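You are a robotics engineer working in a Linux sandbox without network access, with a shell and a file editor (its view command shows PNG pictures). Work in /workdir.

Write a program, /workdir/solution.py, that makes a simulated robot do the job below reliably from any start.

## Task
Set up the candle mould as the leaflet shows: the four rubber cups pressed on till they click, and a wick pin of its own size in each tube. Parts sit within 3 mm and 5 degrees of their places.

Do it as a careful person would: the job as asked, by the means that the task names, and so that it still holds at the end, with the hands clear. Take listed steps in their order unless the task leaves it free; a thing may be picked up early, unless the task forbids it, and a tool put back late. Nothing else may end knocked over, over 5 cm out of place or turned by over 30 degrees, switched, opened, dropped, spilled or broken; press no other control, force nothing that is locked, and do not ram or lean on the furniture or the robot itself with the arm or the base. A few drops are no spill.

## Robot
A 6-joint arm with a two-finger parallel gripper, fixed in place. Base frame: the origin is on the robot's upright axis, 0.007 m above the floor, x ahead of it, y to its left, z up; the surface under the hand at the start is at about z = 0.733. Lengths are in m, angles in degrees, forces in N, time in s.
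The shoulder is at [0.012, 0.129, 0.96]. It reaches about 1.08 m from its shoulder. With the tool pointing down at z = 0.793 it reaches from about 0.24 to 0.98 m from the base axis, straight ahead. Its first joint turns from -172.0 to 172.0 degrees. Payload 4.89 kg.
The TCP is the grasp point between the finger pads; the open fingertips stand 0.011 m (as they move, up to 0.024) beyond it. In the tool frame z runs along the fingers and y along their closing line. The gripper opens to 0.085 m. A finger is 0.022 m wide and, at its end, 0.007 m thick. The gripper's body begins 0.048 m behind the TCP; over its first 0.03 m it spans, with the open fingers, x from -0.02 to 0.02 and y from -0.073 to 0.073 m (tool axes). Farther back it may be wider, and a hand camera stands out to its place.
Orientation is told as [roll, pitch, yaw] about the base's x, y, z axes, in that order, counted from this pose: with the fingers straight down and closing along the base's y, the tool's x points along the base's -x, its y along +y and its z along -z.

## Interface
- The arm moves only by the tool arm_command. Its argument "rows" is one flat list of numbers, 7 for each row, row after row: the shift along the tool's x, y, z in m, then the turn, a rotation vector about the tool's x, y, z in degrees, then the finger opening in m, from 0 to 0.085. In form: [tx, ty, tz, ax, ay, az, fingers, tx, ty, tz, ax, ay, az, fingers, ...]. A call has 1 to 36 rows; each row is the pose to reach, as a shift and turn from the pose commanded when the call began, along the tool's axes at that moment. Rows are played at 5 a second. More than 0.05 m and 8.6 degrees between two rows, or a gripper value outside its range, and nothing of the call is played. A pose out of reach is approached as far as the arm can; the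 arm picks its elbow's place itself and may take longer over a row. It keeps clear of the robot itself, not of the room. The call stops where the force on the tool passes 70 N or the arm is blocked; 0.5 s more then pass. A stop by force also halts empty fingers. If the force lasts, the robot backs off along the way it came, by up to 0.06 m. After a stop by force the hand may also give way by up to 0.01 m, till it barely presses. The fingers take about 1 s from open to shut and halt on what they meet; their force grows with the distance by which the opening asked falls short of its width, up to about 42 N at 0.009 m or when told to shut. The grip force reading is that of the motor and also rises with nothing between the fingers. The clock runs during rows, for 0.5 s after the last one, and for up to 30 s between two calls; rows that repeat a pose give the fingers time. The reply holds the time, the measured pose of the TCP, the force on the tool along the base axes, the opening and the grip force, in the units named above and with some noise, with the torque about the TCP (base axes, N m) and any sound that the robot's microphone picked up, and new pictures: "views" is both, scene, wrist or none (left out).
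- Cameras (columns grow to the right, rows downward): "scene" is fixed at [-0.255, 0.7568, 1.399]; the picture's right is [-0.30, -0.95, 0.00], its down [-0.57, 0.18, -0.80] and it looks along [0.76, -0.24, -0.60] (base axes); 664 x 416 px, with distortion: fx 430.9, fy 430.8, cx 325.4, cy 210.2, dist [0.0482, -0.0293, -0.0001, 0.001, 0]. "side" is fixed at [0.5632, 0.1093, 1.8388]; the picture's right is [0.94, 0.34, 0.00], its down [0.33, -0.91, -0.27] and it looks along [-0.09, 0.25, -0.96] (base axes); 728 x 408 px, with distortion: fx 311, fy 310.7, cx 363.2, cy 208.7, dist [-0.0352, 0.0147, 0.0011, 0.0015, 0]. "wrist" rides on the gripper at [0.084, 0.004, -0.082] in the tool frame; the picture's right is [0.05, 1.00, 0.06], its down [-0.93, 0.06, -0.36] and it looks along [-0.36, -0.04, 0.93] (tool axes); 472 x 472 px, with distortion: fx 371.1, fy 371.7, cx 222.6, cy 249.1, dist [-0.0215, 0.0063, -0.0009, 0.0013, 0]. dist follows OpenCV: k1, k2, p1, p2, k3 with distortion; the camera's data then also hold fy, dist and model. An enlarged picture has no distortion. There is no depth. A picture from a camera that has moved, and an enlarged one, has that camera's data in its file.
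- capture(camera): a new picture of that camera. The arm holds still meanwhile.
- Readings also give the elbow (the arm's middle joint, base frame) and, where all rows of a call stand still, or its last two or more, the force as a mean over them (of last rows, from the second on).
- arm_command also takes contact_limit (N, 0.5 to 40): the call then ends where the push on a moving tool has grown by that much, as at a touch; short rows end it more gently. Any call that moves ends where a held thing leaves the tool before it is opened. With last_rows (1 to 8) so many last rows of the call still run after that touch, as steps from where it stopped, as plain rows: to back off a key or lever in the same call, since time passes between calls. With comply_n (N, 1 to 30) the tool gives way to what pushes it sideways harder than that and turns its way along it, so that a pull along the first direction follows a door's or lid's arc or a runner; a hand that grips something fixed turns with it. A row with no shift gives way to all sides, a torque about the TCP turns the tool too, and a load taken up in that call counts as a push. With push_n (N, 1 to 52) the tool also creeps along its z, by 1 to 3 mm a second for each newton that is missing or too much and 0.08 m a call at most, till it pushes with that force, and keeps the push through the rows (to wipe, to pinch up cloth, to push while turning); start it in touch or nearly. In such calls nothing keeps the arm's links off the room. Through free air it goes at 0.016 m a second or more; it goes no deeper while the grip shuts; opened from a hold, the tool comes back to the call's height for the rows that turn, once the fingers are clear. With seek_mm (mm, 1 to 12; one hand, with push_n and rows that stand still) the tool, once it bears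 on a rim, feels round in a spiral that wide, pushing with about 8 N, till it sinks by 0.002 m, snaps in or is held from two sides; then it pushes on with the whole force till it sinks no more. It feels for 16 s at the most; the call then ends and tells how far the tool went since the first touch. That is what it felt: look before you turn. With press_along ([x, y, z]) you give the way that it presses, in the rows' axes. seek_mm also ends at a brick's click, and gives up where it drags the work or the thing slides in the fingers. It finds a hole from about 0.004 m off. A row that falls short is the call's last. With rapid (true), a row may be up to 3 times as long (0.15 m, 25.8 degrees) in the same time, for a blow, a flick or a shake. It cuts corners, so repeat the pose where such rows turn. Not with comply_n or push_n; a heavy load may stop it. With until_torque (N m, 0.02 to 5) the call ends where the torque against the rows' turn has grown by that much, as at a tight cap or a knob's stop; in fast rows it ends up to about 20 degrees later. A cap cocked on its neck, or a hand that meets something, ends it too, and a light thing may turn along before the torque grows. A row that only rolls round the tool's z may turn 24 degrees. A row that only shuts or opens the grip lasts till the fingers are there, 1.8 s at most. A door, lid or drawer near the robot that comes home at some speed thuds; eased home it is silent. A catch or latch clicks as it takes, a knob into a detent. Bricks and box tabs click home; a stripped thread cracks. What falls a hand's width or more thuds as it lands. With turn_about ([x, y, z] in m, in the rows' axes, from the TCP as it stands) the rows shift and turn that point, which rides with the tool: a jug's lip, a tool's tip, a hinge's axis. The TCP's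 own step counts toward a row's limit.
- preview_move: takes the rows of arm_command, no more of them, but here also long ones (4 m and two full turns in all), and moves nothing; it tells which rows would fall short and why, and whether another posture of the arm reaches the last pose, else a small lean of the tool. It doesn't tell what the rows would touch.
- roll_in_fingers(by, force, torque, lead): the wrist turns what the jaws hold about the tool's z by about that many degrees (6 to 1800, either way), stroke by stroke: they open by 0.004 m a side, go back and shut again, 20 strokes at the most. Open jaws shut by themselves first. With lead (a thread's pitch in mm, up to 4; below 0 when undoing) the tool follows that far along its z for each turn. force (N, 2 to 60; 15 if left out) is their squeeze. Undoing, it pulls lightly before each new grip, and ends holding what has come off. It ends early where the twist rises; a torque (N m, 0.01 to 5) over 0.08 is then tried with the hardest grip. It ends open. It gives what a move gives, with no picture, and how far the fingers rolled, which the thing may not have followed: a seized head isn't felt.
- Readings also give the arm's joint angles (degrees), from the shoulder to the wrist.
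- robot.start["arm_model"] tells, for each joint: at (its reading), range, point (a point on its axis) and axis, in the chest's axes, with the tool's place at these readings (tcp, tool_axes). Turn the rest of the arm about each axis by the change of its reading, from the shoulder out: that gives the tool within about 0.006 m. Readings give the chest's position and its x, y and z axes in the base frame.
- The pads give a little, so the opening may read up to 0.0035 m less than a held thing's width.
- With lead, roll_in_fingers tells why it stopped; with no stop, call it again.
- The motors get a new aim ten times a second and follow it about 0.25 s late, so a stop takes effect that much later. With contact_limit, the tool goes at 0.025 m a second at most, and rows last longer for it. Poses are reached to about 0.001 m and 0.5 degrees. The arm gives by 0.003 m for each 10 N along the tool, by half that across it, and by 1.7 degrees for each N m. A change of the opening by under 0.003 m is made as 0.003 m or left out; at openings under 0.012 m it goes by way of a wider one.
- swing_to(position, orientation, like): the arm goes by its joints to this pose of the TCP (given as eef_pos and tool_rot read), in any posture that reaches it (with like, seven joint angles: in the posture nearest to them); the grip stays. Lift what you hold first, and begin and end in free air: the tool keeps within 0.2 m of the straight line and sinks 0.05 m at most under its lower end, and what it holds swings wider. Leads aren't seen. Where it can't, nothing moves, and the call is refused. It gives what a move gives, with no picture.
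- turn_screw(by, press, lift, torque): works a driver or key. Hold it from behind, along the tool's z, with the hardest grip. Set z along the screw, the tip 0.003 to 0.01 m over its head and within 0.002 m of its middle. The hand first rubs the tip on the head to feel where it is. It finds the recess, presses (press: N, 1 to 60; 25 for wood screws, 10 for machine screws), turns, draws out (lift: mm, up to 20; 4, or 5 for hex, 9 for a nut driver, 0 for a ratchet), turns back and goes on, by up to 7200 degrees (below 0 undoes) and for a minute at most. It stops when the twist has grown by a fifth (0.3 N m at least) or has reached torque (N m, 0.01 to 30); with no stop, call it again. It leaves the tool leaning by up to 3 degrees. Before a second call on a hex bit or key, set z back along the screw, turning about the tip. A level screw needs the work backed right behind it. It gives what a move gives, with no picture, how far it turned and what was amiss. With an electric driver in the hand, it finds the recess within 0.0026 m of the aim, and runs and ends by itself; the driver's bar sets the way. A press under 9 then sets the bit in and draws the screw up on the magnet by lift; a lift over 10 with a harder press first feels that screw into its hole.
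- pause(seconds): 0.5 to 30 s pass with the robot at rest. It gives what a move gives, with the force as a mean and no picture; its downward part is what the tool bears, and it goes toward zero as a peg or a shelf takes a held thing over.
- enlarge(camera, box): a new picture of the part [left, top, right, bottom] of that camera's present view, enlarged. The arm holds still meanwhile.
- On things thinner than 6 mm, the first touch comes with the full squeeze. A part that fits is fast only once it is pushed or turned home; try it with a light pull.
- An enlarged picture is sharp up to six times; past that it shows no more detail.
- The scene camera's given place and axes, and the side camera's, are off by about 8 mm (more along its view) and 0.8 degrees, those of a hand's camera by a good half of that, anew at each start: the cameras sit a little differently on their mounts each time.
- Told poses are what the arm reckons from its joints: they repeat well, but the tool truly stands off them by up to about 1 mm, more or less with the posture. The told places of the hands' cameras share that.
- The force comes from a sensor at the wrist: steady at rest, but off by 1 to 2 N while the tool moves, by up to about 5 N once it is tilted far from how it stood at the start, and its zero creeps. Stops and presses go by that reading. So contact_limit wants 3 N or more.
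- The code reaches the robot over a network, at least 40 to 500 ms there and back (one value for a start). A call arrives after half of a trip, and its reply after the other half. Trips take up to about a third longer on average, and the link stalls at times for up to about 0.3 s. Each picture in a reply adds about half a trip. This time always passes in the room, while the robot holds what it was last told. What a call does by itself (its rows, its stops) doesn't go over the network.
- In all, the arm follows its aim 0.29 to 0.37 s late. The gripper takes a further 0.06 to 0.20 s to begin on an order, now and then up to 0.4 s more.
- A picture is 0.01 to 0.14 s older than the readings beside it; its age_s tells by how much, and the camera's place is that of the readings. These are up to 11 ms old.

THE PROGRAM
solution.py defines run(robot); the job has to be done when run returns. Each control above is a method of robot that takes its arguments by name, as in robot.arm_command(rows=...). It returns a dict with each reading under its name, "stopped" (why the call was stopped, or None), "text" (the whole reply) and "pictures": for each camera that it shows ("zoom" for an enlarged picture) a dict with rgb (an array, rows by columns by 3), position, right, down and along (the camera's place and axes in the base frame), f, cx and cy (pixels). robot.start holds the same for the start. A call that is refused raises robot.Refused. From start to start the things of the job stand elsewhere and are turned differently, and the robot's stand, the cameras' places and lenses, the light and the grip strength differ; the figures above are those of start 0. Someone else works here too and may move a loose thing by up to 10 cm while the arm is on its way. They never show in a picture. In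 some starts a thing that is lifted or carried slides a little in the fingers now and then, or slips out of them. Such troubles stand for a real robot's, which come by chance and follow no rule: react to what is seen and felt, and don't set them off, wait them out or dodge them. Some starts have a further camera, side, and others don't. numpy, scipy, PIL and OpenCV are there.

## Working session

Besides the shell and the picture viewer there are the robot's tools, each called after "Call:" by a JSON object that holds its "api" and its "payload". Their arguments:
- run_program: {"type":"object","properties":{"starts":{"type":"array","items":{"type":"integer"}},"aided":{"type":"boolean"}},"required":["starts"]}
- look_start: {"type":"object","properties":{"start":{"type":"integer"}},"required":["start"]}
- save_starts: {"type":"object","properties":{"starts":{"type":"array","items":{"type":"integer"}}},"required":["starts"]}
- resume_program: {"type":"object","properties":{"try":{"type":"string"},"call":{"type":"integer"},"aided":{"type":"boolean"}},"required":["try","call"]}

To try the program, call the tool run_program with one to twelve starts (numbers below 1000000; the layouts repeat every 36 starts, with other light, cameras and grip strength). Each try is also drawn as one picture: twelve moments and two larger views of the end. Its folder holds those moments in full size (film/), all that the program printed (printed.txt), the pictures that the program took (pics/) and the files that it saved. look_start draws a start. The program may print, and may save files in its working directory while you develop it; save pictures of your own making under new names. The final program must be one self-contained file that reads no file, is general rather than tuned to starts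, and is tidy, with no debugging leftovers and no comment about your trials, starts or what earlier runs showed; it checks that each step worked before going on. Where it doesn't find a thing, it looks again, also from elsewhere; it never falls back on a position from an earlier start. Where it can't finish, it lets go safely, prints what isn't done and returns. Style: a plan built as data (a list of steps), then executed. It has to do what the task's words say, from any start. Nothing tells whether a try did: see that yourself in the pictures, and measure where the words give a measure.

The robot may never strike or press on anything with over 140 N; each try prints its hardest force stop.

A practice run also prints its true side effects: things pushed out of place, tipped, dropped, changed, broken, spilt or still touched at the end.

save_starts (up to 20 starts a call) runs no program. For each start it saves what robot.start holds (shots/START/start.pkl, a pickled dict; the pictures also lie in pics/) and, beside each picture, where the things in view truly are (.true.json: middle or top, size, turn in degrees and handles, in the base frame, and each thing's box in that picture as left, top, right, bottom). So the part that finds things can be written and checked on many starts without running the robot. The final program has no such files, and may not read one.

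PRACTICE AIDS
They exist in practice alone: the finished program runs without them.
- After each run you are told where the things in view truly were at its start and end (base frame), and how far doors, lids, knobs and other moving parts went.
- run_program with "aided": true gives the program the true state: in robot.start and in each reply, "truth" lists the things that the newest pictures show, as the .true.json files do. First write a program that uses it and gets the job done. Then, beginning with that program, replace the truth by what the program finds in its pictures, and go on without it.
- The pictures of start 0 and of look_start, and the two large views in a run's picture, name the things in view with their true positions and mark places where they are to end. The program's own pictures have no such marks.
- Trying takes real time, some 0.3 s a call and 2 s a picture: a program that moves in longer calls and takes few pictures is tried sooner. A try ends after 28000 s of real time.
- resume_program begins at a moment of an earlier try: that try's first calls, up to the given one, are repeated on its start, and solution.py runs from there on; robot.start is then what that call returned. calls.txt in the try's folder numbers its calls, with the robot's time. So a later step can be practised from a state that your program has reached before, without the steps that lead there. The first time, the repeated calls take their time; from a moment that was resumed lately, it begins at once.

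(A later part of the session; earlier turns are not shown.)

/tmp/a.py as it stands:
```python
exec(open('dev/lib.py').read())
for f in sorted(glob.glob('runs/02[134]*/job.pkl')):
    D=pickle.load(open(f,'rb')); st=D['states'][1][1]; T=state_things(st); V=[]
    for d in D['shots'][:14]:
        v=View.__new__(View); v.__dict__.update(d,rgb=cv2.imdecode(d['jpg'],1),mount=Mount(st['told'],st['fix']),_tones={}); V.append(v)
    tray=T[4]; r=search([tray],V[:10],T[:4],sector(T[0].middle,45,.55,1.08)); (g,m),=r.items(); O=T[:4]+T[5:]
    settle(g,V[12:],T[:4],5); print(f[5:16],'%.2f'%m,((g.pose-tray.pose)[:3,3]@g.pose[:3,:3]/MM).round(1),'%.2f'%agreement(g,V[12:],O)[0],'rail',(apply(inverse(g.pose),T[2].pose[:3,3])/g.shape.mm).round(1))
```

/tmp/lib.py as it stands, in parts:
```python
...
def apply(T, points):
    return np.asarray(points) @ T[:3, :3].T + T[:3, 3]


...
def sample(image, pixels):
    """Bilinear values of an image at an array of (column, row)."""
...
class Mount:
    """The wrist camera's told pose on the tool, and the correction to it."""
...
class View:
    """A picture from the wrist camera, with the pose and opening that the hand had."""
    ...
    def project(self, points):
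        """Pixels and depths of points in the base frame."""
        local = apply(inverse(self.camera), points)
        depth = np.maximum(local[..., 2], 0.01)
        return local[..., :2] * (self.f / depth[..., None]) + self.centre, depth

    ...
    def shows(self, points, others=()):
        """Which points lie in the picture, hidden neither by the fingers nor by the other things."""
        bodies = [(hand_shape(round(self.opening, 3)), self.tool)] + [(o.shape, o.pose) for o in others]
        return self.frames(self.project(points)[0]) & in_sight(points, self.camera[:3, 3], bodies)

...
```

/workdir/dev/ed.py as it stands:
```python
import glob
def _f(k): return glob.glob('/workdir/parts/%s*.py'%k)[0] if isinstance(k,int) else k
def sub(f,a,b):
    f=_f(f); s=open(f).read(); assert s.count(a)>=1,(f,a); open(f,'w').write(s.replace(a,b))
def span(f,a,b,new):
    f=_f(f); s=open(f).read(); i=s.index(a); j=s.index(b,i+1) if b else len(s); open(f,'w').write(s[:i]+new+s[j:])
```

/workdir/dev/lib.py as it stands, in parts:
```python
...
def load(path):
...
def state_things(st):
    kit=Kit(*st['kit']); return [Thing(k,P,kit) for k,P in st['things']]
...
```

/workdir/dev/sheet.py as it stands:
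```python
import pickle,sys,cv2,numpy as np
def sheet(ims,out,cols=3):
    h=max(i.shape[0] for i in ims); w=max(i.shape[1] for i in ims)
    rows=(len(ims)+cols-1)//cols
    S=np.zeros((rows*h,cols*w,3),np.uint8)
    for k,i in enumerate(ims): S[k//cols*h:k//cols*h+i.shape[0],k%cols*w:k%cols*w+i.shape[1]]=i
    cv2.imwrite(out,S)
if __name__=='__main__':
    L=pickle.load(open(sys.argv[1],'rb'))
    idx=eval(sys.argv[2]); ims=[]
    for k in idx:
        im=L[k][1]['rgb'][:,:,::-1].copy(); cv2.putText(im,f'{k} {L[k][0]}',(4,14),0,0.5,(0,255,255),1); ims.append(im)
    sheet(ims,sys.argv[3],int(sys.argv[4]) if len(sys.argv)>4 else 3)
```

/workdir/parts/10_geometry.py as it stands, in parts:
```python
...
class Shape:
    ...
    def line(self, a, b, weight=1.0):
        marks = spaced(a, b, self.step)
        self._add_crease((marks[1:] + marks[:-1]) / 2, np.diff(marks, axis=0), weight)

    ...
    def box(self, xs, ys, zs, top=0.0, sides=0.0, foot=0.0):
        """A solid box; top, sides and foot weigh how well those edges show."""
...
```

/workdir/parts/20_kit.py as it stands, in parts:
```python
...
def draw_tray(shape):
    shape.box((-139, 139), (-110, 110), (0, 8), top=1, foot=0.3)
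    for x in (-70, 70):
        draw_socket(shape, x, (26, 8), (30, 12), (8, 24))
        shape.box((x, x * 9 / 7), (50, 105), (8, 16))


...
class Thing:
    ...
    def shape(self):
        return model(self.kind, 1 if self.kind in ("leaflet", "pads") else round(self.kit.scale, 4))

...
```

```bash
cd /workdir && cat > /tmp/e.py <<'EOF'
exec(open('dev/ed.py').read())
sub(20,'''    shape.box((-139, 139), (-110, 110), (0, 8), top=1, foot=0.3)
''','''    shape.box((-139, 139), (-110, 110), (0, 8))
    corners = (-139, 50), (-139, -110), (139, -110), (139, 50)
    for (a, b), (z, weight) in product(zip(corners, corners[1:]), ((8, 1), (0, 0.3))):
        shape.line((*a, z), (*b, z), weight)
''')
EOF
python /tmp/e.py; sed -i 's/02\[134\]/0[12][13490]/' /tmp/a.py; python /tmp/a.py
```

```text
019_start53 0.88 [ 0.1 -0.3 -0.1] 0.72 rail [ 0.3 77.9 16.7]
019_start54 0.85 [ 0.4 -0.3 -0.2] 0.74 rail [-0.1 77.7 16.3]
019_start55 0.96 [-0.4  0.1  0.3] 0.63 rail [ 0.2 78.4 15.9]
019_start56 0.95 [0.5 1.  0.1] 0.68 rail [-0.2 76.6 16. ]
019_start74 1.04 [-0.3 -0.  -0. ] 0.75 rail [ 0.1 77.5 16.1]
020_start58 0.85 [ 0.2 -0.1  0.2] 0.72 rail [-0.2 76.5 16.1]
020_start59 0.83 [-0.4 -0.   0. ] 0.68 rail [ 0.4 77.9 16.2]
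020_start60 1.02 [ 0.7 -0.   0. ] 0.77 rail [-0.6 78.2 16. ]
020_start61 0.90 [ 0.5 -0.1 -0. ] 0.78 rail [-0.3 78.1 16.1]
021_start62 0.73 [ 0.1 -0.   0.2] 0.70 rail [ 0.2 78.2 16.2]
021_start63 1.03 [ 0.2 -0.   0.1] 0.73 rail [ 1.1 77.8 17.1]
021_start64 0.87 [ 0.  -0.1  0.2] 0.71 rail [-0.2 78.4 16.1]
021_start65 1.04 [0.8 0.1 0.4] 0.72 rail [-0.2 77.5 16. ]
023_start66 0.99 [-0.6 -0.   0.2] 0.74 rail [-0.1 77.6 16.2]
023_start67 0.72 [ 0.7 -0.2  0. ] 0.71 rail [-0.8 77.  15.7]
023_start68 0.95 [ 0.3 -0.   0. ] 0.75 rail [ 0.2 77.3 16.5]
023_start69 0.87 [ 0.4  2.9 -0.4] 0.72 rail [ 0.  78.1 16.4]
024_start70 1.12 [ 0.5  0.1 -0. ] 0.75 rail [-0.4 77.1 16.5]
024_start71 1.04 [0.4 0.  0. ] 0.67 rail [-0.5 76.8 16.3]
024_start72 1.10 [ 0.1 -0.   0. ] 0.59 rail [-1.3 77.  16. ]
024_start73 0.77 [0.7 0.3 0.3] 0.69 rail [ 0.  77.5 16.5]
```

```bash
cd /workdir && cat > /tmp/a.py <<'EOF'
exec(open('dev/lib.py').read())
ims=[]
for f in sorted(glob.glob('runs/02[134]*/job.pkl')):
    D=pickle.load(open(f,'rb')); st=D['states'][1][1]; T=state_things(st); L=T[1]
    g=np.stack([*np.meshgrid(np.linspace(-.21,.21,370),np.linspace(.297,0,260)),np.full((260,370),.002)],-1); P=apply(L.pose,g); best=(0,)
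    for d in D['shots']:
        v=View.__new__(View); v.__dict__.update(d,rgb=np.zeros((int(2*0+900 if d['f']>600 and len(d['jpg'])>0 and d['by'][-1]=='look_wide' else 472),)*2+(3,),np.uint8),mount=Mount(st['told'],st['fix']),_tones={})
        v.rgb=cv2.imdecode(d['jpg'],1); s=v.shows(P[::20,::20].reshape(-1,3)).mean()
        if s>best[0]: best=(s,v)
    ims.append(sample(best[1].rgb,best[1].project(P)[0])[:,:,::-1].copy())
sheet(ims,'v/x.png',4)
EOF
python /tmp/a.py
```

```text
(no output)
```

View /workdir/v/x.png

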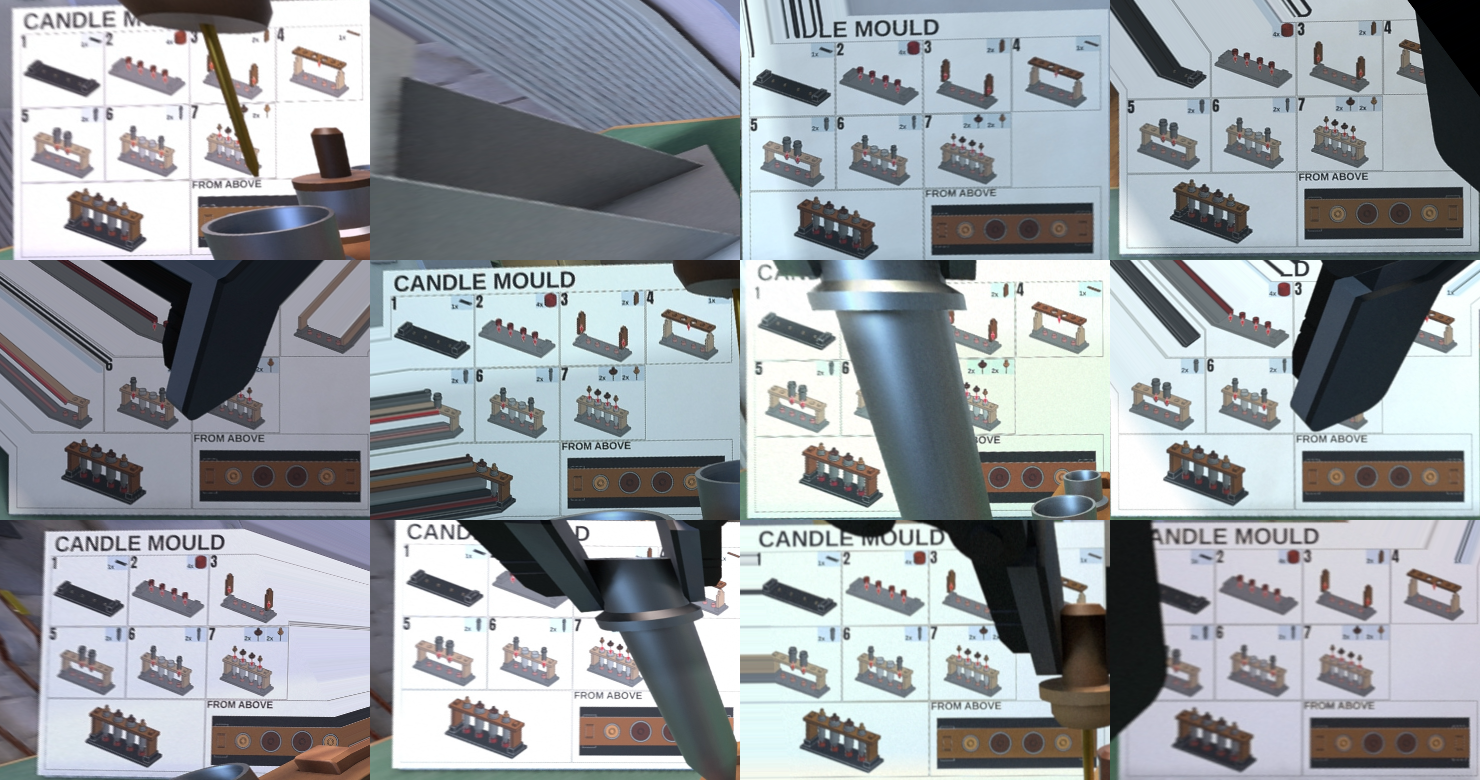

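```bash
cd /workdir && wc -l parts/*.py && cat parts/10_geometry.py parts/20_kit.py parts/30_views.py
```

```text
   188 parts/10_geometry.py
   194 parts/20_kit.py
   254 parts/30_views.py
   368 parts/35_search.py
   170 parts/40_arm.py
    68 parts/50_room.py
   234 parts/60_grasps.py
   271 parts/70_bench.py
   413 parts/80_job.py
  2160 total
from collections import Counter
from contextlib import suppress
from dataclasses import dataclass
from functools import lru_cache
from itertools import combinations, product
from typing import NamedTuple

import cv2
import numpy as np
from scipy.optimize import least_squares
from scipy.spatial import cKDTree
from scipy.spatial.transform import Rotation

MM = 0.001
X, Y, Z = np.eye(3)


# ---------------------------------------------------------------- geometry

def unit(v):
    return v / np.maximum(np.linalg.norm(v, axis=-1, keepdims=True), 1e-12)


def turn(axis, degrees):
    """Rotation matrix about a unit axis; an array of angles gives a stack of them."""
    return Rotation.from_rotvec(np.multiply.outer(np.radians(degrees), axis)).as_matrix()


def pose(rotation=np.eye(3), place=(0, 0, 0)):
    """Homogeneous transform; stacks of rotations or places give a stack."""
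    stack = np.broadcast_shapes(np.shape(rotation)[:-2], np.shape(place)[:-1])
    T = np.zeros(stack + (4, 4))
    T[..., :3, :3], T[..., :3, 3], T[..., 3, 3] = rotation, place, 1
    return T


def inverse(T):
    back = np.swapaxes(T[..., :3, :3], -1, -2)
    return pose(back, -(back @ T[..., :3, 3:])[..., 0])


def apply(T, points):
    return np.asarray(points) @ T[:3, :3].T + T[:3, 3]


def shifted(T, by):
    return pose(T[..., :3, :3], T[..., :3, 3] + by)


def turned(T, rotation, about):
    return pose(rotation, about - rotation @ about) @ T


def frame(z, x_hint=X):
    """Axes with the given z, and x as near to the hint as can be."""
    z = unit(np.asarray(z, float))
    y = np.cross(z, x_hint)
    y = unit(y if np.linalg.norm(y) > 1e-6 else np.cross(z, np.roll(x_hint, 1)))
    return np.column_stack([np.cross(y, z), y, z])


def rotation_vector(R):
    return Rotation.from_matrix(R).as_rotvec(degrees=True)


def angle_between(a, b):
    return np.degrees(np.arccos(np.clip(np.sum(unit(a) * unit(b), axis=-1), -1, 1)))


def bearing(v):
    return np.degrees(np.arctan2(v[..., 1], v[..., 0]))


def spaced(a, b, step):
    return np.linspace(a, b, int(np.ceil(np.linalg.norm(np.subtract(b, a)) / step + 0.013)) + 1)


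class Shape:
    """A body made of boxes and turned profiles. It is drawn in mm and kept in m.

    It has convex solids (to tell what hides what), weighted edge samples (to match
    with pictures) and a skin of points (to keep the hand clear of it).
    """

    SIDES = 12

    def __init__(self, scale=1.0, step=2.0):
        self.mm, self.step = scale * MM, step
        self.planes = np.zeros((0, self.SIDES + 2, 4))
        self.creases = np.zeros((0, 7))
        self.flanks = np.zeros((0, 6))
        self.skin = np.zeros((0, 3))

    def _add_solid(self, normals, offsets, skin):
        planes = np.column_stack([normals, np.multiply(offsets, self.mm)])
        self.planes = np.concatenate([self.planes, np.resize(planes, (1, self.SIDES + 2, 4))])
        self.skin = np.vstack([self.skin, skin * self.mm])
        self.middle = (self.skin.min(0) + self.skin.max(0)) / 2
        self.radius = np.linalg.norm(self.skin - self.middle, axis=1).max()

    def _add_crease(self, points, tangents, weight):
        if weight:
            rows = np.column_stack([points * self.mm, unit(tangents), np.full(len(points), weight)])
            self.creases = np.vstack([self.creases, rows])

    def line(self, a, b, weight=1.0):
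        marks = spaced(a, b, self.step)
        self._add_crease((marks[1:] + marks[:-1]) / 2, np.diff(marks, axis=0), weight)

    def rectangle(self, xs, ys, z, weight=1.0):
        for k in range(2):
            self.line((xs[0], ys[k], z), (xs[1], ys[k], z), weight)
            self.line((xs[k], ys[0], z), (xs[k], ys[1], z), weight)

    @staticmethod
    def _spokes(count):
        return turn(Z, np.arange(count) * 360 / count)[:, :, 0]

    def ring(self, radius, z, weight=1.0, at=(0, 0)):
        out = self._spokes(max(10, int(2 * np.pi * radius / self.step)))
        self._add_crease(out * radius + (*at, z), np.cross(Z, out), weight)

    def box(self, xs, ys, zs, top=0.0, sides=0.0, foot=0.0):
        """A solid box; top, sides and foot weigh how well those edges show."""
        low, high = np.sort([xs, ys, zs], axis=1).T
        grid = np.array(list(product(*(spaced(a, b, 4.0) for a, b in zip(low, high)))))
        outside = np.any(np.isclose(grid, low) | np.isclose(grid, high), axis=1)
        self._add_solid(np.vstack([np.eye(3), -np.eye(3)]), np.r_[high, -low], grid[outside])
        self.rectangle(xs, ys, zs[1], top)
        self.rectangle(xs, ys, zs[0], foot)
        for x, y in product(xs, ys):
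            self.line((x, y, zs[0]), (x, y, zs[1]), sides)

    def lathe(self, profile, at=(0, 0), weight=1.0):
        """A turned solid from (radius, height, weight of the ring there), bottom to top."""
        for radius, z, ring_weight in profile:
            self.ring(radius, z, ring_weight, at)
        for (r0, z0, _), (r1, z1, _) in zip(profile, profile[1:]):
            if z1 <= z0:
                continue
            slope, inset = (r1 - r0) / (z1 - z0), np.cos(np.pi / self.SIDES)
            length = np.hypot(1, slope * inset)
            normals = np.vstack([(self._spokes(self.SIDES) - slope * inset * Z) / length, Z, -Z])
            offsets = np.r_[[(r0 - slope * z0) * inset / length] * self.SIDES, z1, -z0]
            skin = [self._spokes(4 * int(0.55 * r + 1)) * r + (*at, z)
                    for r, z in spaced((r0, z0), (r1, z1), 4.0)]
            self._add_solid(normals, offsets + normals[:, :2] @ at, np.vstack(skin))
            marks = spaced((r0, z0), (r1, z1), self.step) * self.mm
            rows = [(at[0] * self.mm, at[1] * self.mm, z, r, slope, weight)
                    for r, z in (marks[1:] + marks[:-1]) / 2]
            self.flanks = np.vstack([self.flanks, rows])

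    def flatten(self, share):
        """Squashes what is drawn so far along y."""
        self.planes[..., 1] /= share
        self.creases[:, [1, 4]] *= share
        self.flanks = self.flanks[:0]

    def hides(self, points, eye, grow):
        """Which of the points the body, grown by a margin, hides from the eye."""
        normals, offsets = self.planes[..., :3].reshape(-1, 3), self.planes[..., 3].ravel() + grow
        along = points @ normals.T
        slope = (eye @ normals.T - along).reshape(len(points), *self.planes.shape[:2])
        slope[np.abs(slope) < 1e-12] = 1e-12
        cut = (offsets - along).reshape(slope.shape) / slope
        enter = np.where(slope < 0, cut, 0).max(-1)
        leave = np.where(slope > 0, cut, 1).min(-1)
        return np.any(enter < leave, axis=1)

    def distance(self, points):
        """Distance of the points from the body, a little short at corners; negative inside."""
        gaps = points @ self.planes[..., :3].reshape(-1, 3).T - self.planes[..., 3].ravel()
        return gaps.reshape(len(points), *self.planes.shape[:2]).max(-1).min(-1)

    def outline(self, eye):
        """Rows of (point, tangent, weight) for the edges that an eye at this place sees."""
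        centres, (radius, slope, weight) = self.flanks[:, :3], self.flanks[:, 3:].T
        to_eye = eye - centres
        toward = unit(to_eye * (1, 1, 0))
        cosine = (radius + slope * to_eye[:, 2]) / np.maximum(np.hypot(*to_eye[:, :2].T), 1e-9)
        sine = np.sqrt(np.maximum(1 - cosine ** 2, 0))
        rows = [self.creases]
        for side in (-1, 1):
            out = toward * cosine[:, None] + np.cross(Z, toward) * side * sine[:, None]
            limb = [centres + out * radius[:, None], unit(Z + out * slope[:, None]), weight]
            rows.append(np.column_stack(limb)[sine > 0.2])
        rows = np.vstack(rows)
        return rows[~self.hides(rows[:, :3], eye, -0.15 * MM)]
# ---------------------------------------------------------------- the kit and the hand

STUDS = (-81, -29, 29, 81)
SOCKETS = (-122, 122)
RACK_HOLES = (-104, -35.6, 32.6, 101)
BORE = {"slim": 10.3, "stout": 15.3}
ROUND = ("cup", "tube", "pin")
OPEN = 0.085


def draw_socket(shape, x, inner, outer, zs):
    for side in (-1, 1):
        shape.box((x + side * inner[0], x + side * outer[0]), (-outer[1], outer[1]), zs)
        shape.box((x - outer[0], x + outer[0]), (side * inner[1], side * outer[1]), zs)
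    for (a, b), z, weight in ((inner, zs[1], 1), (outer, zs[1], 1), (outer, zs[0], 0.3)):
        shape.rectangle((x - a, x + a), (-b, b), z, weight)


def draw_base(shape):
    shape.box((-139.4, 139.4), (-44.6, 44.6), (0, 11.7), top=0.3, foot=0.1)
    for x in SOCKETS:
        draw_socket(shape, x, (7.6, 25.55), (11.7, 29.5), (11.7, 32))
    shape.step = 1.2
    for x in STUDS:
        shape.lathe([(3.6, 11.7, 0.3), (3.6, 16.9, 1), (3, 18.65, 1)], at=(x, 0))


def draw_cup(shape, state=None):
    shape.lathe([(11, 0, 1), (11, 16, 1)])
    shape.ring(8.4, 16)
    shape.ring(4.6, 0)
    if state == "squeezed":
        shape.flatten(0.75)


def draw_upright(shape):
    shape.box((-24.8, 24.8), (-6.8, 6.8), (0, 90), sides=1, foot=1)
    shape.box((-11.9, 11.9), (-6.9, 6.9), (90, 108), top=0.3, sides=1)
    shape.box((-10, 10), (-6.9, 6.9), (108, 110), top=1)
    for side in (-1, 1):
        shape.rectangle((side * 11.9, side * 24.8), (-6.8, 6.8), 90)


def draw_rail(shape):
    shape.box((-140, 140), (-26, 26), (0, 12), top=1, sides=1, foot=1)
    shape.step = 2.5
    for x in SOCKETS:
        shape.rectangle((x - 7.6, x + 7.6), (-12.6, 12.6), 12)
    for x, size in zip(STUDS, ("slim", "stout", "stout", "slim")):
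        shape.ring(BORE[size] + 1.5, 12, at=(x, 0))


def draw_tube(shape, size):
    body, collar, neck = BORE[size] + np.array([0.7, 4.7, 1.5])
    shape.lathe([(3, 0, 1), (body, 28, 0), (body, 92, 0.3), (collar, 92, 1), (collar, 95, 1),
                 (neck, 95, 0.3), (neck, 112, 1)])
    shape.ring(BORE[size], 112)


def draw_pin(shape, size):
    lead, plug, disc = BORE[size] + np.array([-3, -1, 1.7])
    shape.lathe([(1.5, 0, 0.1), (1.5, 33, 0), (lead, 33, 1), (plug, 36, 0), (plug, 40, 0.3), (disc, 40, 1),
                 (disc, 43, 1), (6, 43, 0.3), (6, 59, 0.5), (4, 61, 1)])


def draw_rack(shape):
    shape.box((-142, 142), (-80, 80), (0, 8), top=1, foot=0.3)
    shape.box((-132, 132), (26, 76), (8, 48.5), top=1, sides=1, foot=0.3)
    shape.box((-132, 132), (-59.5, -29.5), (8, 42), top=1, sides=1, foot=0.3)
    for x, radius in zip(RACK_HOLES, (12, 12, 17, 17)):
        shape.ring(radius, 48.5, at=(x, 51))
        shape.ring(2.4, 42, 0.5, at=(x, -44.5))


def draw_tray(shape):
    shape.box((-139, 139), (-110, 110), (0, 8))
    corners = (-139, 50), (-139, -110), (139, -110), (139, 50)
    for (a, b), (z, weight) in product(zip(corners, corners[1:]), ((8, 1), (0, 0.3))):
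        shape.line((*a, z), (*b, z), weight)
    for x in (-70, 70):
        draw_socket(shape, x, (26, 8), (30, 12), (8, 24))
        shape.box((x, x * 9 / 7), (50, 105), (8, 16))


def draw_leaflet(shape):
    shape.box((-210, 210), (-13, 297), (0, 2))
    shape.line((-210, 0, 2), (210, 0, 2))
    for x in (-210, 210):
        shape.line((x, 0, 2), (x, 130, 2), 2)


def draw_pads(shape):
    """The edges of the wide open finger pads that the wrist camera sees, in the tool frame."""
    for inner, outer in ((-42.7, -49.35), (42.7, 49.35)):
        for x, y in ((11, inner), (11, outer), (-11, inner)):
            shape.line((x, y, -24), (x, y, 3.4))
        shape.line((-6, inner, 11.4), (6, inner, 11.4))
        shape.line((-11, inner, -26.1), (11, inner, -26.1))
        shape.line((11, inner, -26.1), (11, outer, -26.1))
        shape.box((-11, 11), (inner, outer), (-26.1, 11.4))


DRAWINGS = {"base": (draw_base, 4), "rail": (draw_rail, 4), "rack": (draw_rack, 4), "tray": (draw_tray, 4),
            "upright": (draw_upright, 2), "cup": (draw_cup, 1.5), "tube": (draw_tube, 2), "pin": (draw_pin, 1.5),
            "leaflet": (draw_leaflet, 6), "pads": (draw_pads, 1.5)}


@lru_cache(maxsize=64)
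def model(kind, scale):
    """The shape of a kind of thing, such as "cup" or "slim pin", standing on its origin."""
    *size, family = kind.split()
    draw, step = DRAWINGS[family]
    shape = Shape(scale, step)
    draw(shape, *size)
    return shape


@dataclass
class Kit:
    """What all things share: their size against the drawings, the table's height and the look of grey."""
    scale: float
    level: float
    grey: np.ndarray = None


@dataclass(eq=False)
class Thing:
    kind: str
    pose: np.ndarray
    kit: Kit

    @property
    def family(self):
        return self.kind.split()[-1]

    @property
    def shape(self):
        return model(self.kind, 1 if self.kind in ("leaflet", "pads") else round(self.kit.scale, 4))

    @property
    def large(self):
        return self.shape.radius > 0.1

    @property
    def middle(self):
        return apply(self.pose, self.shape.middle)

    @property
    def skin(self):
        return apply(self.pose, self.shape.skin)

    @property
    def axis(self):
        return self.pose[:3, 2]

    def at(self, T):
        return Thing(self.kind, T, self.kit)

    def point(self, x, y, z):
        """Where a point of the drawing (mm) is in the base frame."""
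        return apply(self.pose, np.multiply((x, y, z), self.shape.mm))


# A finger as boxes (mm): half the width, the thickness, and from where to where behind the tip.
FINGER = ((11, 7, 0, 38), (7.5, 13.7, 6, 40), (13, 22, 39, 46), (15, 30, 44, 62), (15, 38, 62, 78))
# Behind the fingers (mm, tool frame): the linkage, the barrel, the plug, the camera and its bracket.
BODY = (((-19, 19), (-70, 70), (-105, -55)), ((-39, 39), (-39, 39), (-190, -103)), ((-54, -29), (-17, 17), (-126, -84)),
        ((62, 105), (-22, 22), (-123, -80)), ((38, 64), (-8, 8), (-126, -106)))


def tip_reach(opening):
    """How far the fingertips stand beyond the TCP; they swing forward as they shut."""
    return np.sqrt(0.0575 ** 2 - (opening / 2 - 0.0055) ** 2) - 0.033


@lru_cache(maxsize=None)
def hand_shape(opening):
    shape, half, tip = Shape(), opening / 2 / MM, tip_reach(opening) / MM
    for side in (-1, 1):
        for width, thickness, start, end in FINGER:
            shape.box((-width, width), (side * half, side * (half + thickness)), (tip - end, tip - start))
    shape.box((-19, 19), (-half, half), (-56, -50))
    return shape


@lru_cache(maxsize=None)
def hand_body():
    """Points on the gripper's body and on its camera, in the tool frame."""
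    shape = Shape(scale=3)
    for box in BODY:
        shape.box(*np.divide(box, 3))
    return shape.skin




# ---------------------------------------------------------------- pictures

def sample(image, pixels):
    """Bilinear values of an image at an array of (column, row)."""
    flat = np.asarray(pixels, np.float32).reshape(-1, 2)
    count = len(flat)
    sheet = np.zeros((count // 1024 + 1, 1024, 2), np.float32)
    sheet.reshape(-1, 2)[:count] = flat
    values = cv2.remap(image, sheet, None, cv2.INTER_LINEAR, borderMode=cv2.BORDER_REPLICATE)
    return values.reshape(-1, *image.shape[2:])[:count].reshape(pixels.shape[:-1] + image.shape[2:])


def stitch(tiles):
    """Joins enlarged pictures from one place: the picture, its focal length and its centre."""
    f = np.mean([tile["f"] for tile in tiles])
    centres = [np.array([tile["cx"], tile["cy"]]) for tile in tiles]
    if len(tiles) == 1:
        return tiles[0]["rgb"], f, centres[0]
    low = np.min([-c / t["f"] for t, c in zip(tiles, centres)], axis=0) * f + 3
    high = np.max([(t["rgb"].shape[1::-1] - c) / t["f"] for t, c in zip(tiles, centres)], axis=0) * f - 3
    size = tuple(int(n) for n in high - low)
    total, weights = 0, 1e-9
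    for tile, centre in zip(tiles, centres):
        zoom = f / tile["f"]
        warp = np.column_stack([np.eye(2) * zoom, -low - centre * zoom])
        fade = np.outer(*(np.bartlett(n) + 1e-3 for n in tile["rgb"].shape[:2])).astype(np.float32)
        fade = cv2.warpAffine(fade, warp, size)[..., None]
        total = total + fade * cv2.warpAffine(tile["rgb"], warp, size, borderMode=cv2.BORDER_REPLICATE)
        weights = weights + fade
    return np.round(total / weights).astype(np.uint8), f, -low


def camera_pose(picture):
    axes = np.column_stack([picture["right"], picture["down"], picture["along"]])
    return pose(Rotation.from_matrix(axes).as_matrix(), picture["position"])


@dataclass
class Mount:
    """The wrist camera's told pose on the tool, and the correction to it."""
    told: np.ndarray
    fix: np.ndarray

    @property
    def true(self):
        return self.told @ self.fix


class View:
    """A picture from the wrist camera, with the pose and opening that the hand had."""

    def __init__(self, tiles, mount, opening):
        self.rgb, self.f, self.centre = stitch(tiles)
        self.told, self.mount, self.opening = camera_pose(tiles[-1]), mount, opening
        self._tones = {}

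    @property
    def camera(self):
        return self.told @ self.mount.fix

    @property
    def tool(self):
        return self.told @ inverse(self.mount.told)

    def project(self, points):
        """Pixels and depths of points in the base frame."""
        local = apply(inverse(self.camera), points)
        depth = np.maximum(local[..., 2], 0.01)
        return local[..., :2] * (self.f / depth[..., None]) + self.centre, depth

    def on_level(self, pixels, height):
        """Where the rays through these pixels meet a level plane."""
        camera = self.camera
        flat = (pixels - self.centre) / self.f
        rays = flat @ camera[:3, :2].T + camera[:3, 2]
        return camera[:3, 3] + rays * (height - camera[2, 3]) / np.minimum(rays[..., 2:], -0.05)

    def frames(self, pixels, border=2):
        limit = np.array(self.rgb.shape[1::-1]) - 1 - border
        return np.all((pixels >= border) & (pixels <= limit), axis=-1)

    def shows(self, points, others=()):
        """Which points lie in the picture, hidden neither by the fingers nor by the other things."""
        bodies = [(hand_shape(round(self.opening, 3)), self.tool)] + [(o.shape, o.pose) for o in others]
        return self.frames(self.project(points)[0]) & in_sight(points, self.camera[:3, 3], bodies)

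    def tones(self, blur, pixels):
        """The blurred picture's colours at some pixels, lifted so that noise in the dark has little contrast."""
        if blur not in self._tones:
            self._tones[blur] = cv2.GaussianBlur(self.rgb.astype(np.uint16) * 256, (0, 0), blur)
        return sample(self._tones[blur], pixels) / np.float32(256) + 40


def in_sight(points, eye, bodies, margin=0.4 * MM):
    """Which points none of the bodies, given as (shape, pose), hides from the eye."""
    seen = np.ones(len(points), bool)
    rays = unit(points - eye)
    for shape, T in bodies:
        to_body = apply(T, shape.middle) - eye
        miss = to_body @ to_body - (rays @ to_body) ** 2
        near = seen & (miss < (shape.radius + 2 * MM) ** 2)
        if near.any():
            back = inverse(T)
            seen[near] = ~shape.hides(apply(back, points[near]), apply(back, eye), margin)
    return seen


class EdgeMatch:
    """A thing's edges in one view, each with the picture's nearest steps of colour."""

    TAPS = 12
    CLEAR_STEP = 0.05
    NOISE = 0.5 * MM

    def __init__(self, view, thing, others, reach, offset=np.zeros(3)):
        self.view, self.thing = view, thing
        edges = thing.shape.outline(apply(inverse(thing.pose), view.camera[:3, 3]))
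        points = apply(thing.pose, edges[:, :3])
        edges = edges[view.frames(view.project(points)[0]) if thing.kind == "pads" else
                      view.shows(points, [other for other in others if other is not thing])]
        points = apply(thing.pose, edges[:, :3]) + offset
        pixels, depth = view.project(points)
        ahead = view.project(points + edges[:, 3:6] @ thing.pose[:3, :3].T * MM)[0] - pixels
        self.points = edges[:, :3] / thing.shape.mm
        self.pixel_size = view.project(thing.middle)[1] / view.f
        self.weight = edges[:, 6] * np.linalg.norm(ahead, axis=1) * depth / view.f / MM
        self.origin, along = pixels, unit(ahead)
        self.normal = along[:, ::-1] * (-1, 1)
        stride = max(0.6, reach / self.pixel_size / self.TAPS)
        taps = np.arange(-self.TAPS - 2, self.TAPS + 3) * stride
        probe = pixels[:, None] + taps[:, None] * self.normal[:, None]
        blur = 0.7 if stride < 1.4 else 1.5 if stride < 3 else 3
        aside = max(1.2, 0.4 * MM / self.pixel_size) * along[:, None]
        self._find_steps(sum(view.tones(blur, probe + k * aside) for k in (-1, 0, 1)) / 3, stride)

    def _find_steps(self, profile, stride):
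        change = profile[:, 2:] - profile[:, :-2]
        step = np.linalg.norm(change, axis=-1)
        contrast = np.linalg.norm(change / profile[:, 1:-1], axis=-1)[:, 1:-1]
        before, here, after = step[:, :-2], step[:, 1:-1], step[:, 2:]
        peaks = np.where((here > before) & (here >= after), contrast, 0)
        fine = np.clip((after - before) / np.maximum(4 * here - 2 * before - 2 * after, 1e-9), -0.5, 0.5)
        best = np.argsort(-peaks, axis=1)[:, :4]
        self.steps = (best - self.TAPS + np.take_along_axis(fine, best, 1)) * stride * self.pixel_size
        peaks = np.take_along_axis(peaks, best, 1) ** 2
        self.clarity = peaks / (peaks + self.CLEAR_STEP ** 2)

    def compare(self, tolerance, offset=np.zeros(3)):
        """The edge points, their misses (m) from the likeliest steps, and how far those are trusted."""
        points = apply(self.thing.pose, self.points * self.thing.shape.mm) + offset
        moved = np.sum((self.view.project(points)[0] - self.origin) * self.normal, axis=1)
        misses = self.steps - (moved * self.pixel_size)[:, None]
        trust = self.clarity / (1 + (misses / max(tolerance, 1.2 * self.pixel_size)) ** 2) ** 2
        pick = np.arange(len(points)), trust.argmax(1)
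        return points, misses[pick], trust[pick]

    def directions(self, points):
        """For each edge point, how its miss shrinks with a shift of the point."""
        camera = self.view.camera
        local = apply(inverse(camera), points)
        inward = -np.sum(self.normal * local[:, :2], axis=1) / local[:, 2]
        gain = self.view.f * self.pixel_size / local[:, 2:]
        return np.column_stack([self.normal, inward]) * gain @ camera[:3, :3].T

    def equations(self, tolerance, pivot=np.eye(4), offset=np.zeros(3)):
        """Rows, weights and misses for changes of the mount, the scale, the thing's pose and the view's place."""
        points, misses, trust = self.compare(tolerance, offset)
        push, camera = self.directions(points), self.view.camera
        local, sideways = apply(inverse(camera), points), push @ camera[:3, :3]
        rows = np.column_stack([-sideways, -np.cross(local, sideways),
                                np.sum(push * (points - self.thing.pose[:3, 3]), axis=1),
                                push @ pivot[:3, :3], np.cross(points - pivot[:3, 3], push) @ pivot[:3, :3], push])
        return rows, trust * self.weight / (self.NOISE ** 2 + self.pixel_size ** 2), misses


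def agreement(thing, views, others=(), rivals=()):
    """The share of the thing's visible edges that the views bear out, and how many are visible.

    Edges that lie on the image of a rival don't count for it.
    """
    found = visible = 1e-9
    for view in views:
        match = EdgeMatch(view, thing, others, 1.5 * MM)
        offset = np.zeros(3)
        for tolerance in (1.2 * MM, 0.8 * MM, 0.6 * MM):
            points, misses, trust = match.compare(tolerance, offset)
            rows = match.directions(points)
            pull = rows.T * trust * match.weight
            offset += np.linalg.solve(pull @ rows + 2 * np.eye(3), pull @ misses - 2 * offset)
        points, _, trust = match.compare(0.6 * MM, offset)
        eye = view.camera[:3, 3]
        own = in_sight(2 * points - eye, eye, [(rival.shape, rival.pose) for rival in rivals], 2 * MM)
        found += trust * own @ match.weight
        visible += match.weight.sum()
    return found / (visible + 5), visible


POSTURE_ERROR = 0.35 * MM


def fit(things, views, others, reaches, slack, pivot=None, kit=None):
    """Moves the things, as one body, till their edges lie on those in the views.

    reaches: how far (mm) edges are sought, round by round. slack: how far the pose may be off, in mm
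    and degrees along and about the pivot's axes. The arm's reckoning differs a little between
    postures, so each view but the last may shift. With a kit, its scale and the camera's mount are
    fitted as well, with the open finger pads as a gauge.
    """
    mount = views[0].mount
    pivot = pose(place=things[0].middle) if pivot is None else pivot
    common = np.r_[4 * MM, 4 * MM, 8 * MM, [0.008] * 3, 0.03] if kit else np.full(7, 1e-9)
    spread = np.r_[common, np.multiply(slack[:3], MM), np.radians(slack[3:]), [POSTURE_ERROR] * 3 * len(views)]
    if not kit:
        spread[-3:] = 1e-9
    total = np.zeros(len(spread))
    offsets = total[13:].reshape(-1, 3)
    for reach in np.multiply(reaches, MM):
        matches = [(j, EdgeMatch(view, thing, others, reach, offsets[j]))
                   for thing in things for j, view in enumerate(views)]
        pads = [EdgeMatch(view, Thing("pads", view.tool, kit), (), reach) for view in views[-3:] if kit]
        for tolerance in reach * np.array([0.9, 0.7, 0.5, 0.4]):
            stiffness, pull = np.eye(len(spread)), -total / spread
            terms = [(np.r_[:13, 13 + 3 * j:16 + 3 * j], *match.equations(tolerance, pivot, offsets[j]))
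                     for j, match in matches]
            for columns, rows, weights, misses in terms + [(np.r_[:6], *m.equations(tolerance)) for m in pads]:
                rows = rows[:, :len(columns)] * spread[columns]
                stiffness[np.ix_(columns, columns)] += rows.T * weights @ rows
                pull[columns] += rows.T * weights @ misses
            change = np.linalg.solve(stiffness, pull) * spread
            total += change
            move = pivot @ pose(Rotation.from_rotvec(change[10:13]).as_matrix(), change[7:10]) @ inverse(pivot)
            for thing in things:
                thing.pose = move @ thing.pose
            if kit:
                mount.fix = mount.fix @ pose(Rotation.from_rotvec(change[3:6]).as_matrix(), change[:3])
                kit.scale *= 1 + change[6]


def best_fit(thing, starts, views, others, reaches, slack, pivot=None):
    """Fits a thing from further starting poses as long as the views bear out none of them very well."""
    others = [other for other in others if other is not thing]
    best = agreement(thing, views, others)[0]
    for start in starts:
        if best > 0.7:
            break
        guess = thing.at(start)
        fit([guess], views, others, reaches, slack, pivot)
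        share = agreement(guess, views, others)[0]
        if share > best + 0.04:
            best, thing.pose = share, guess.pose
```

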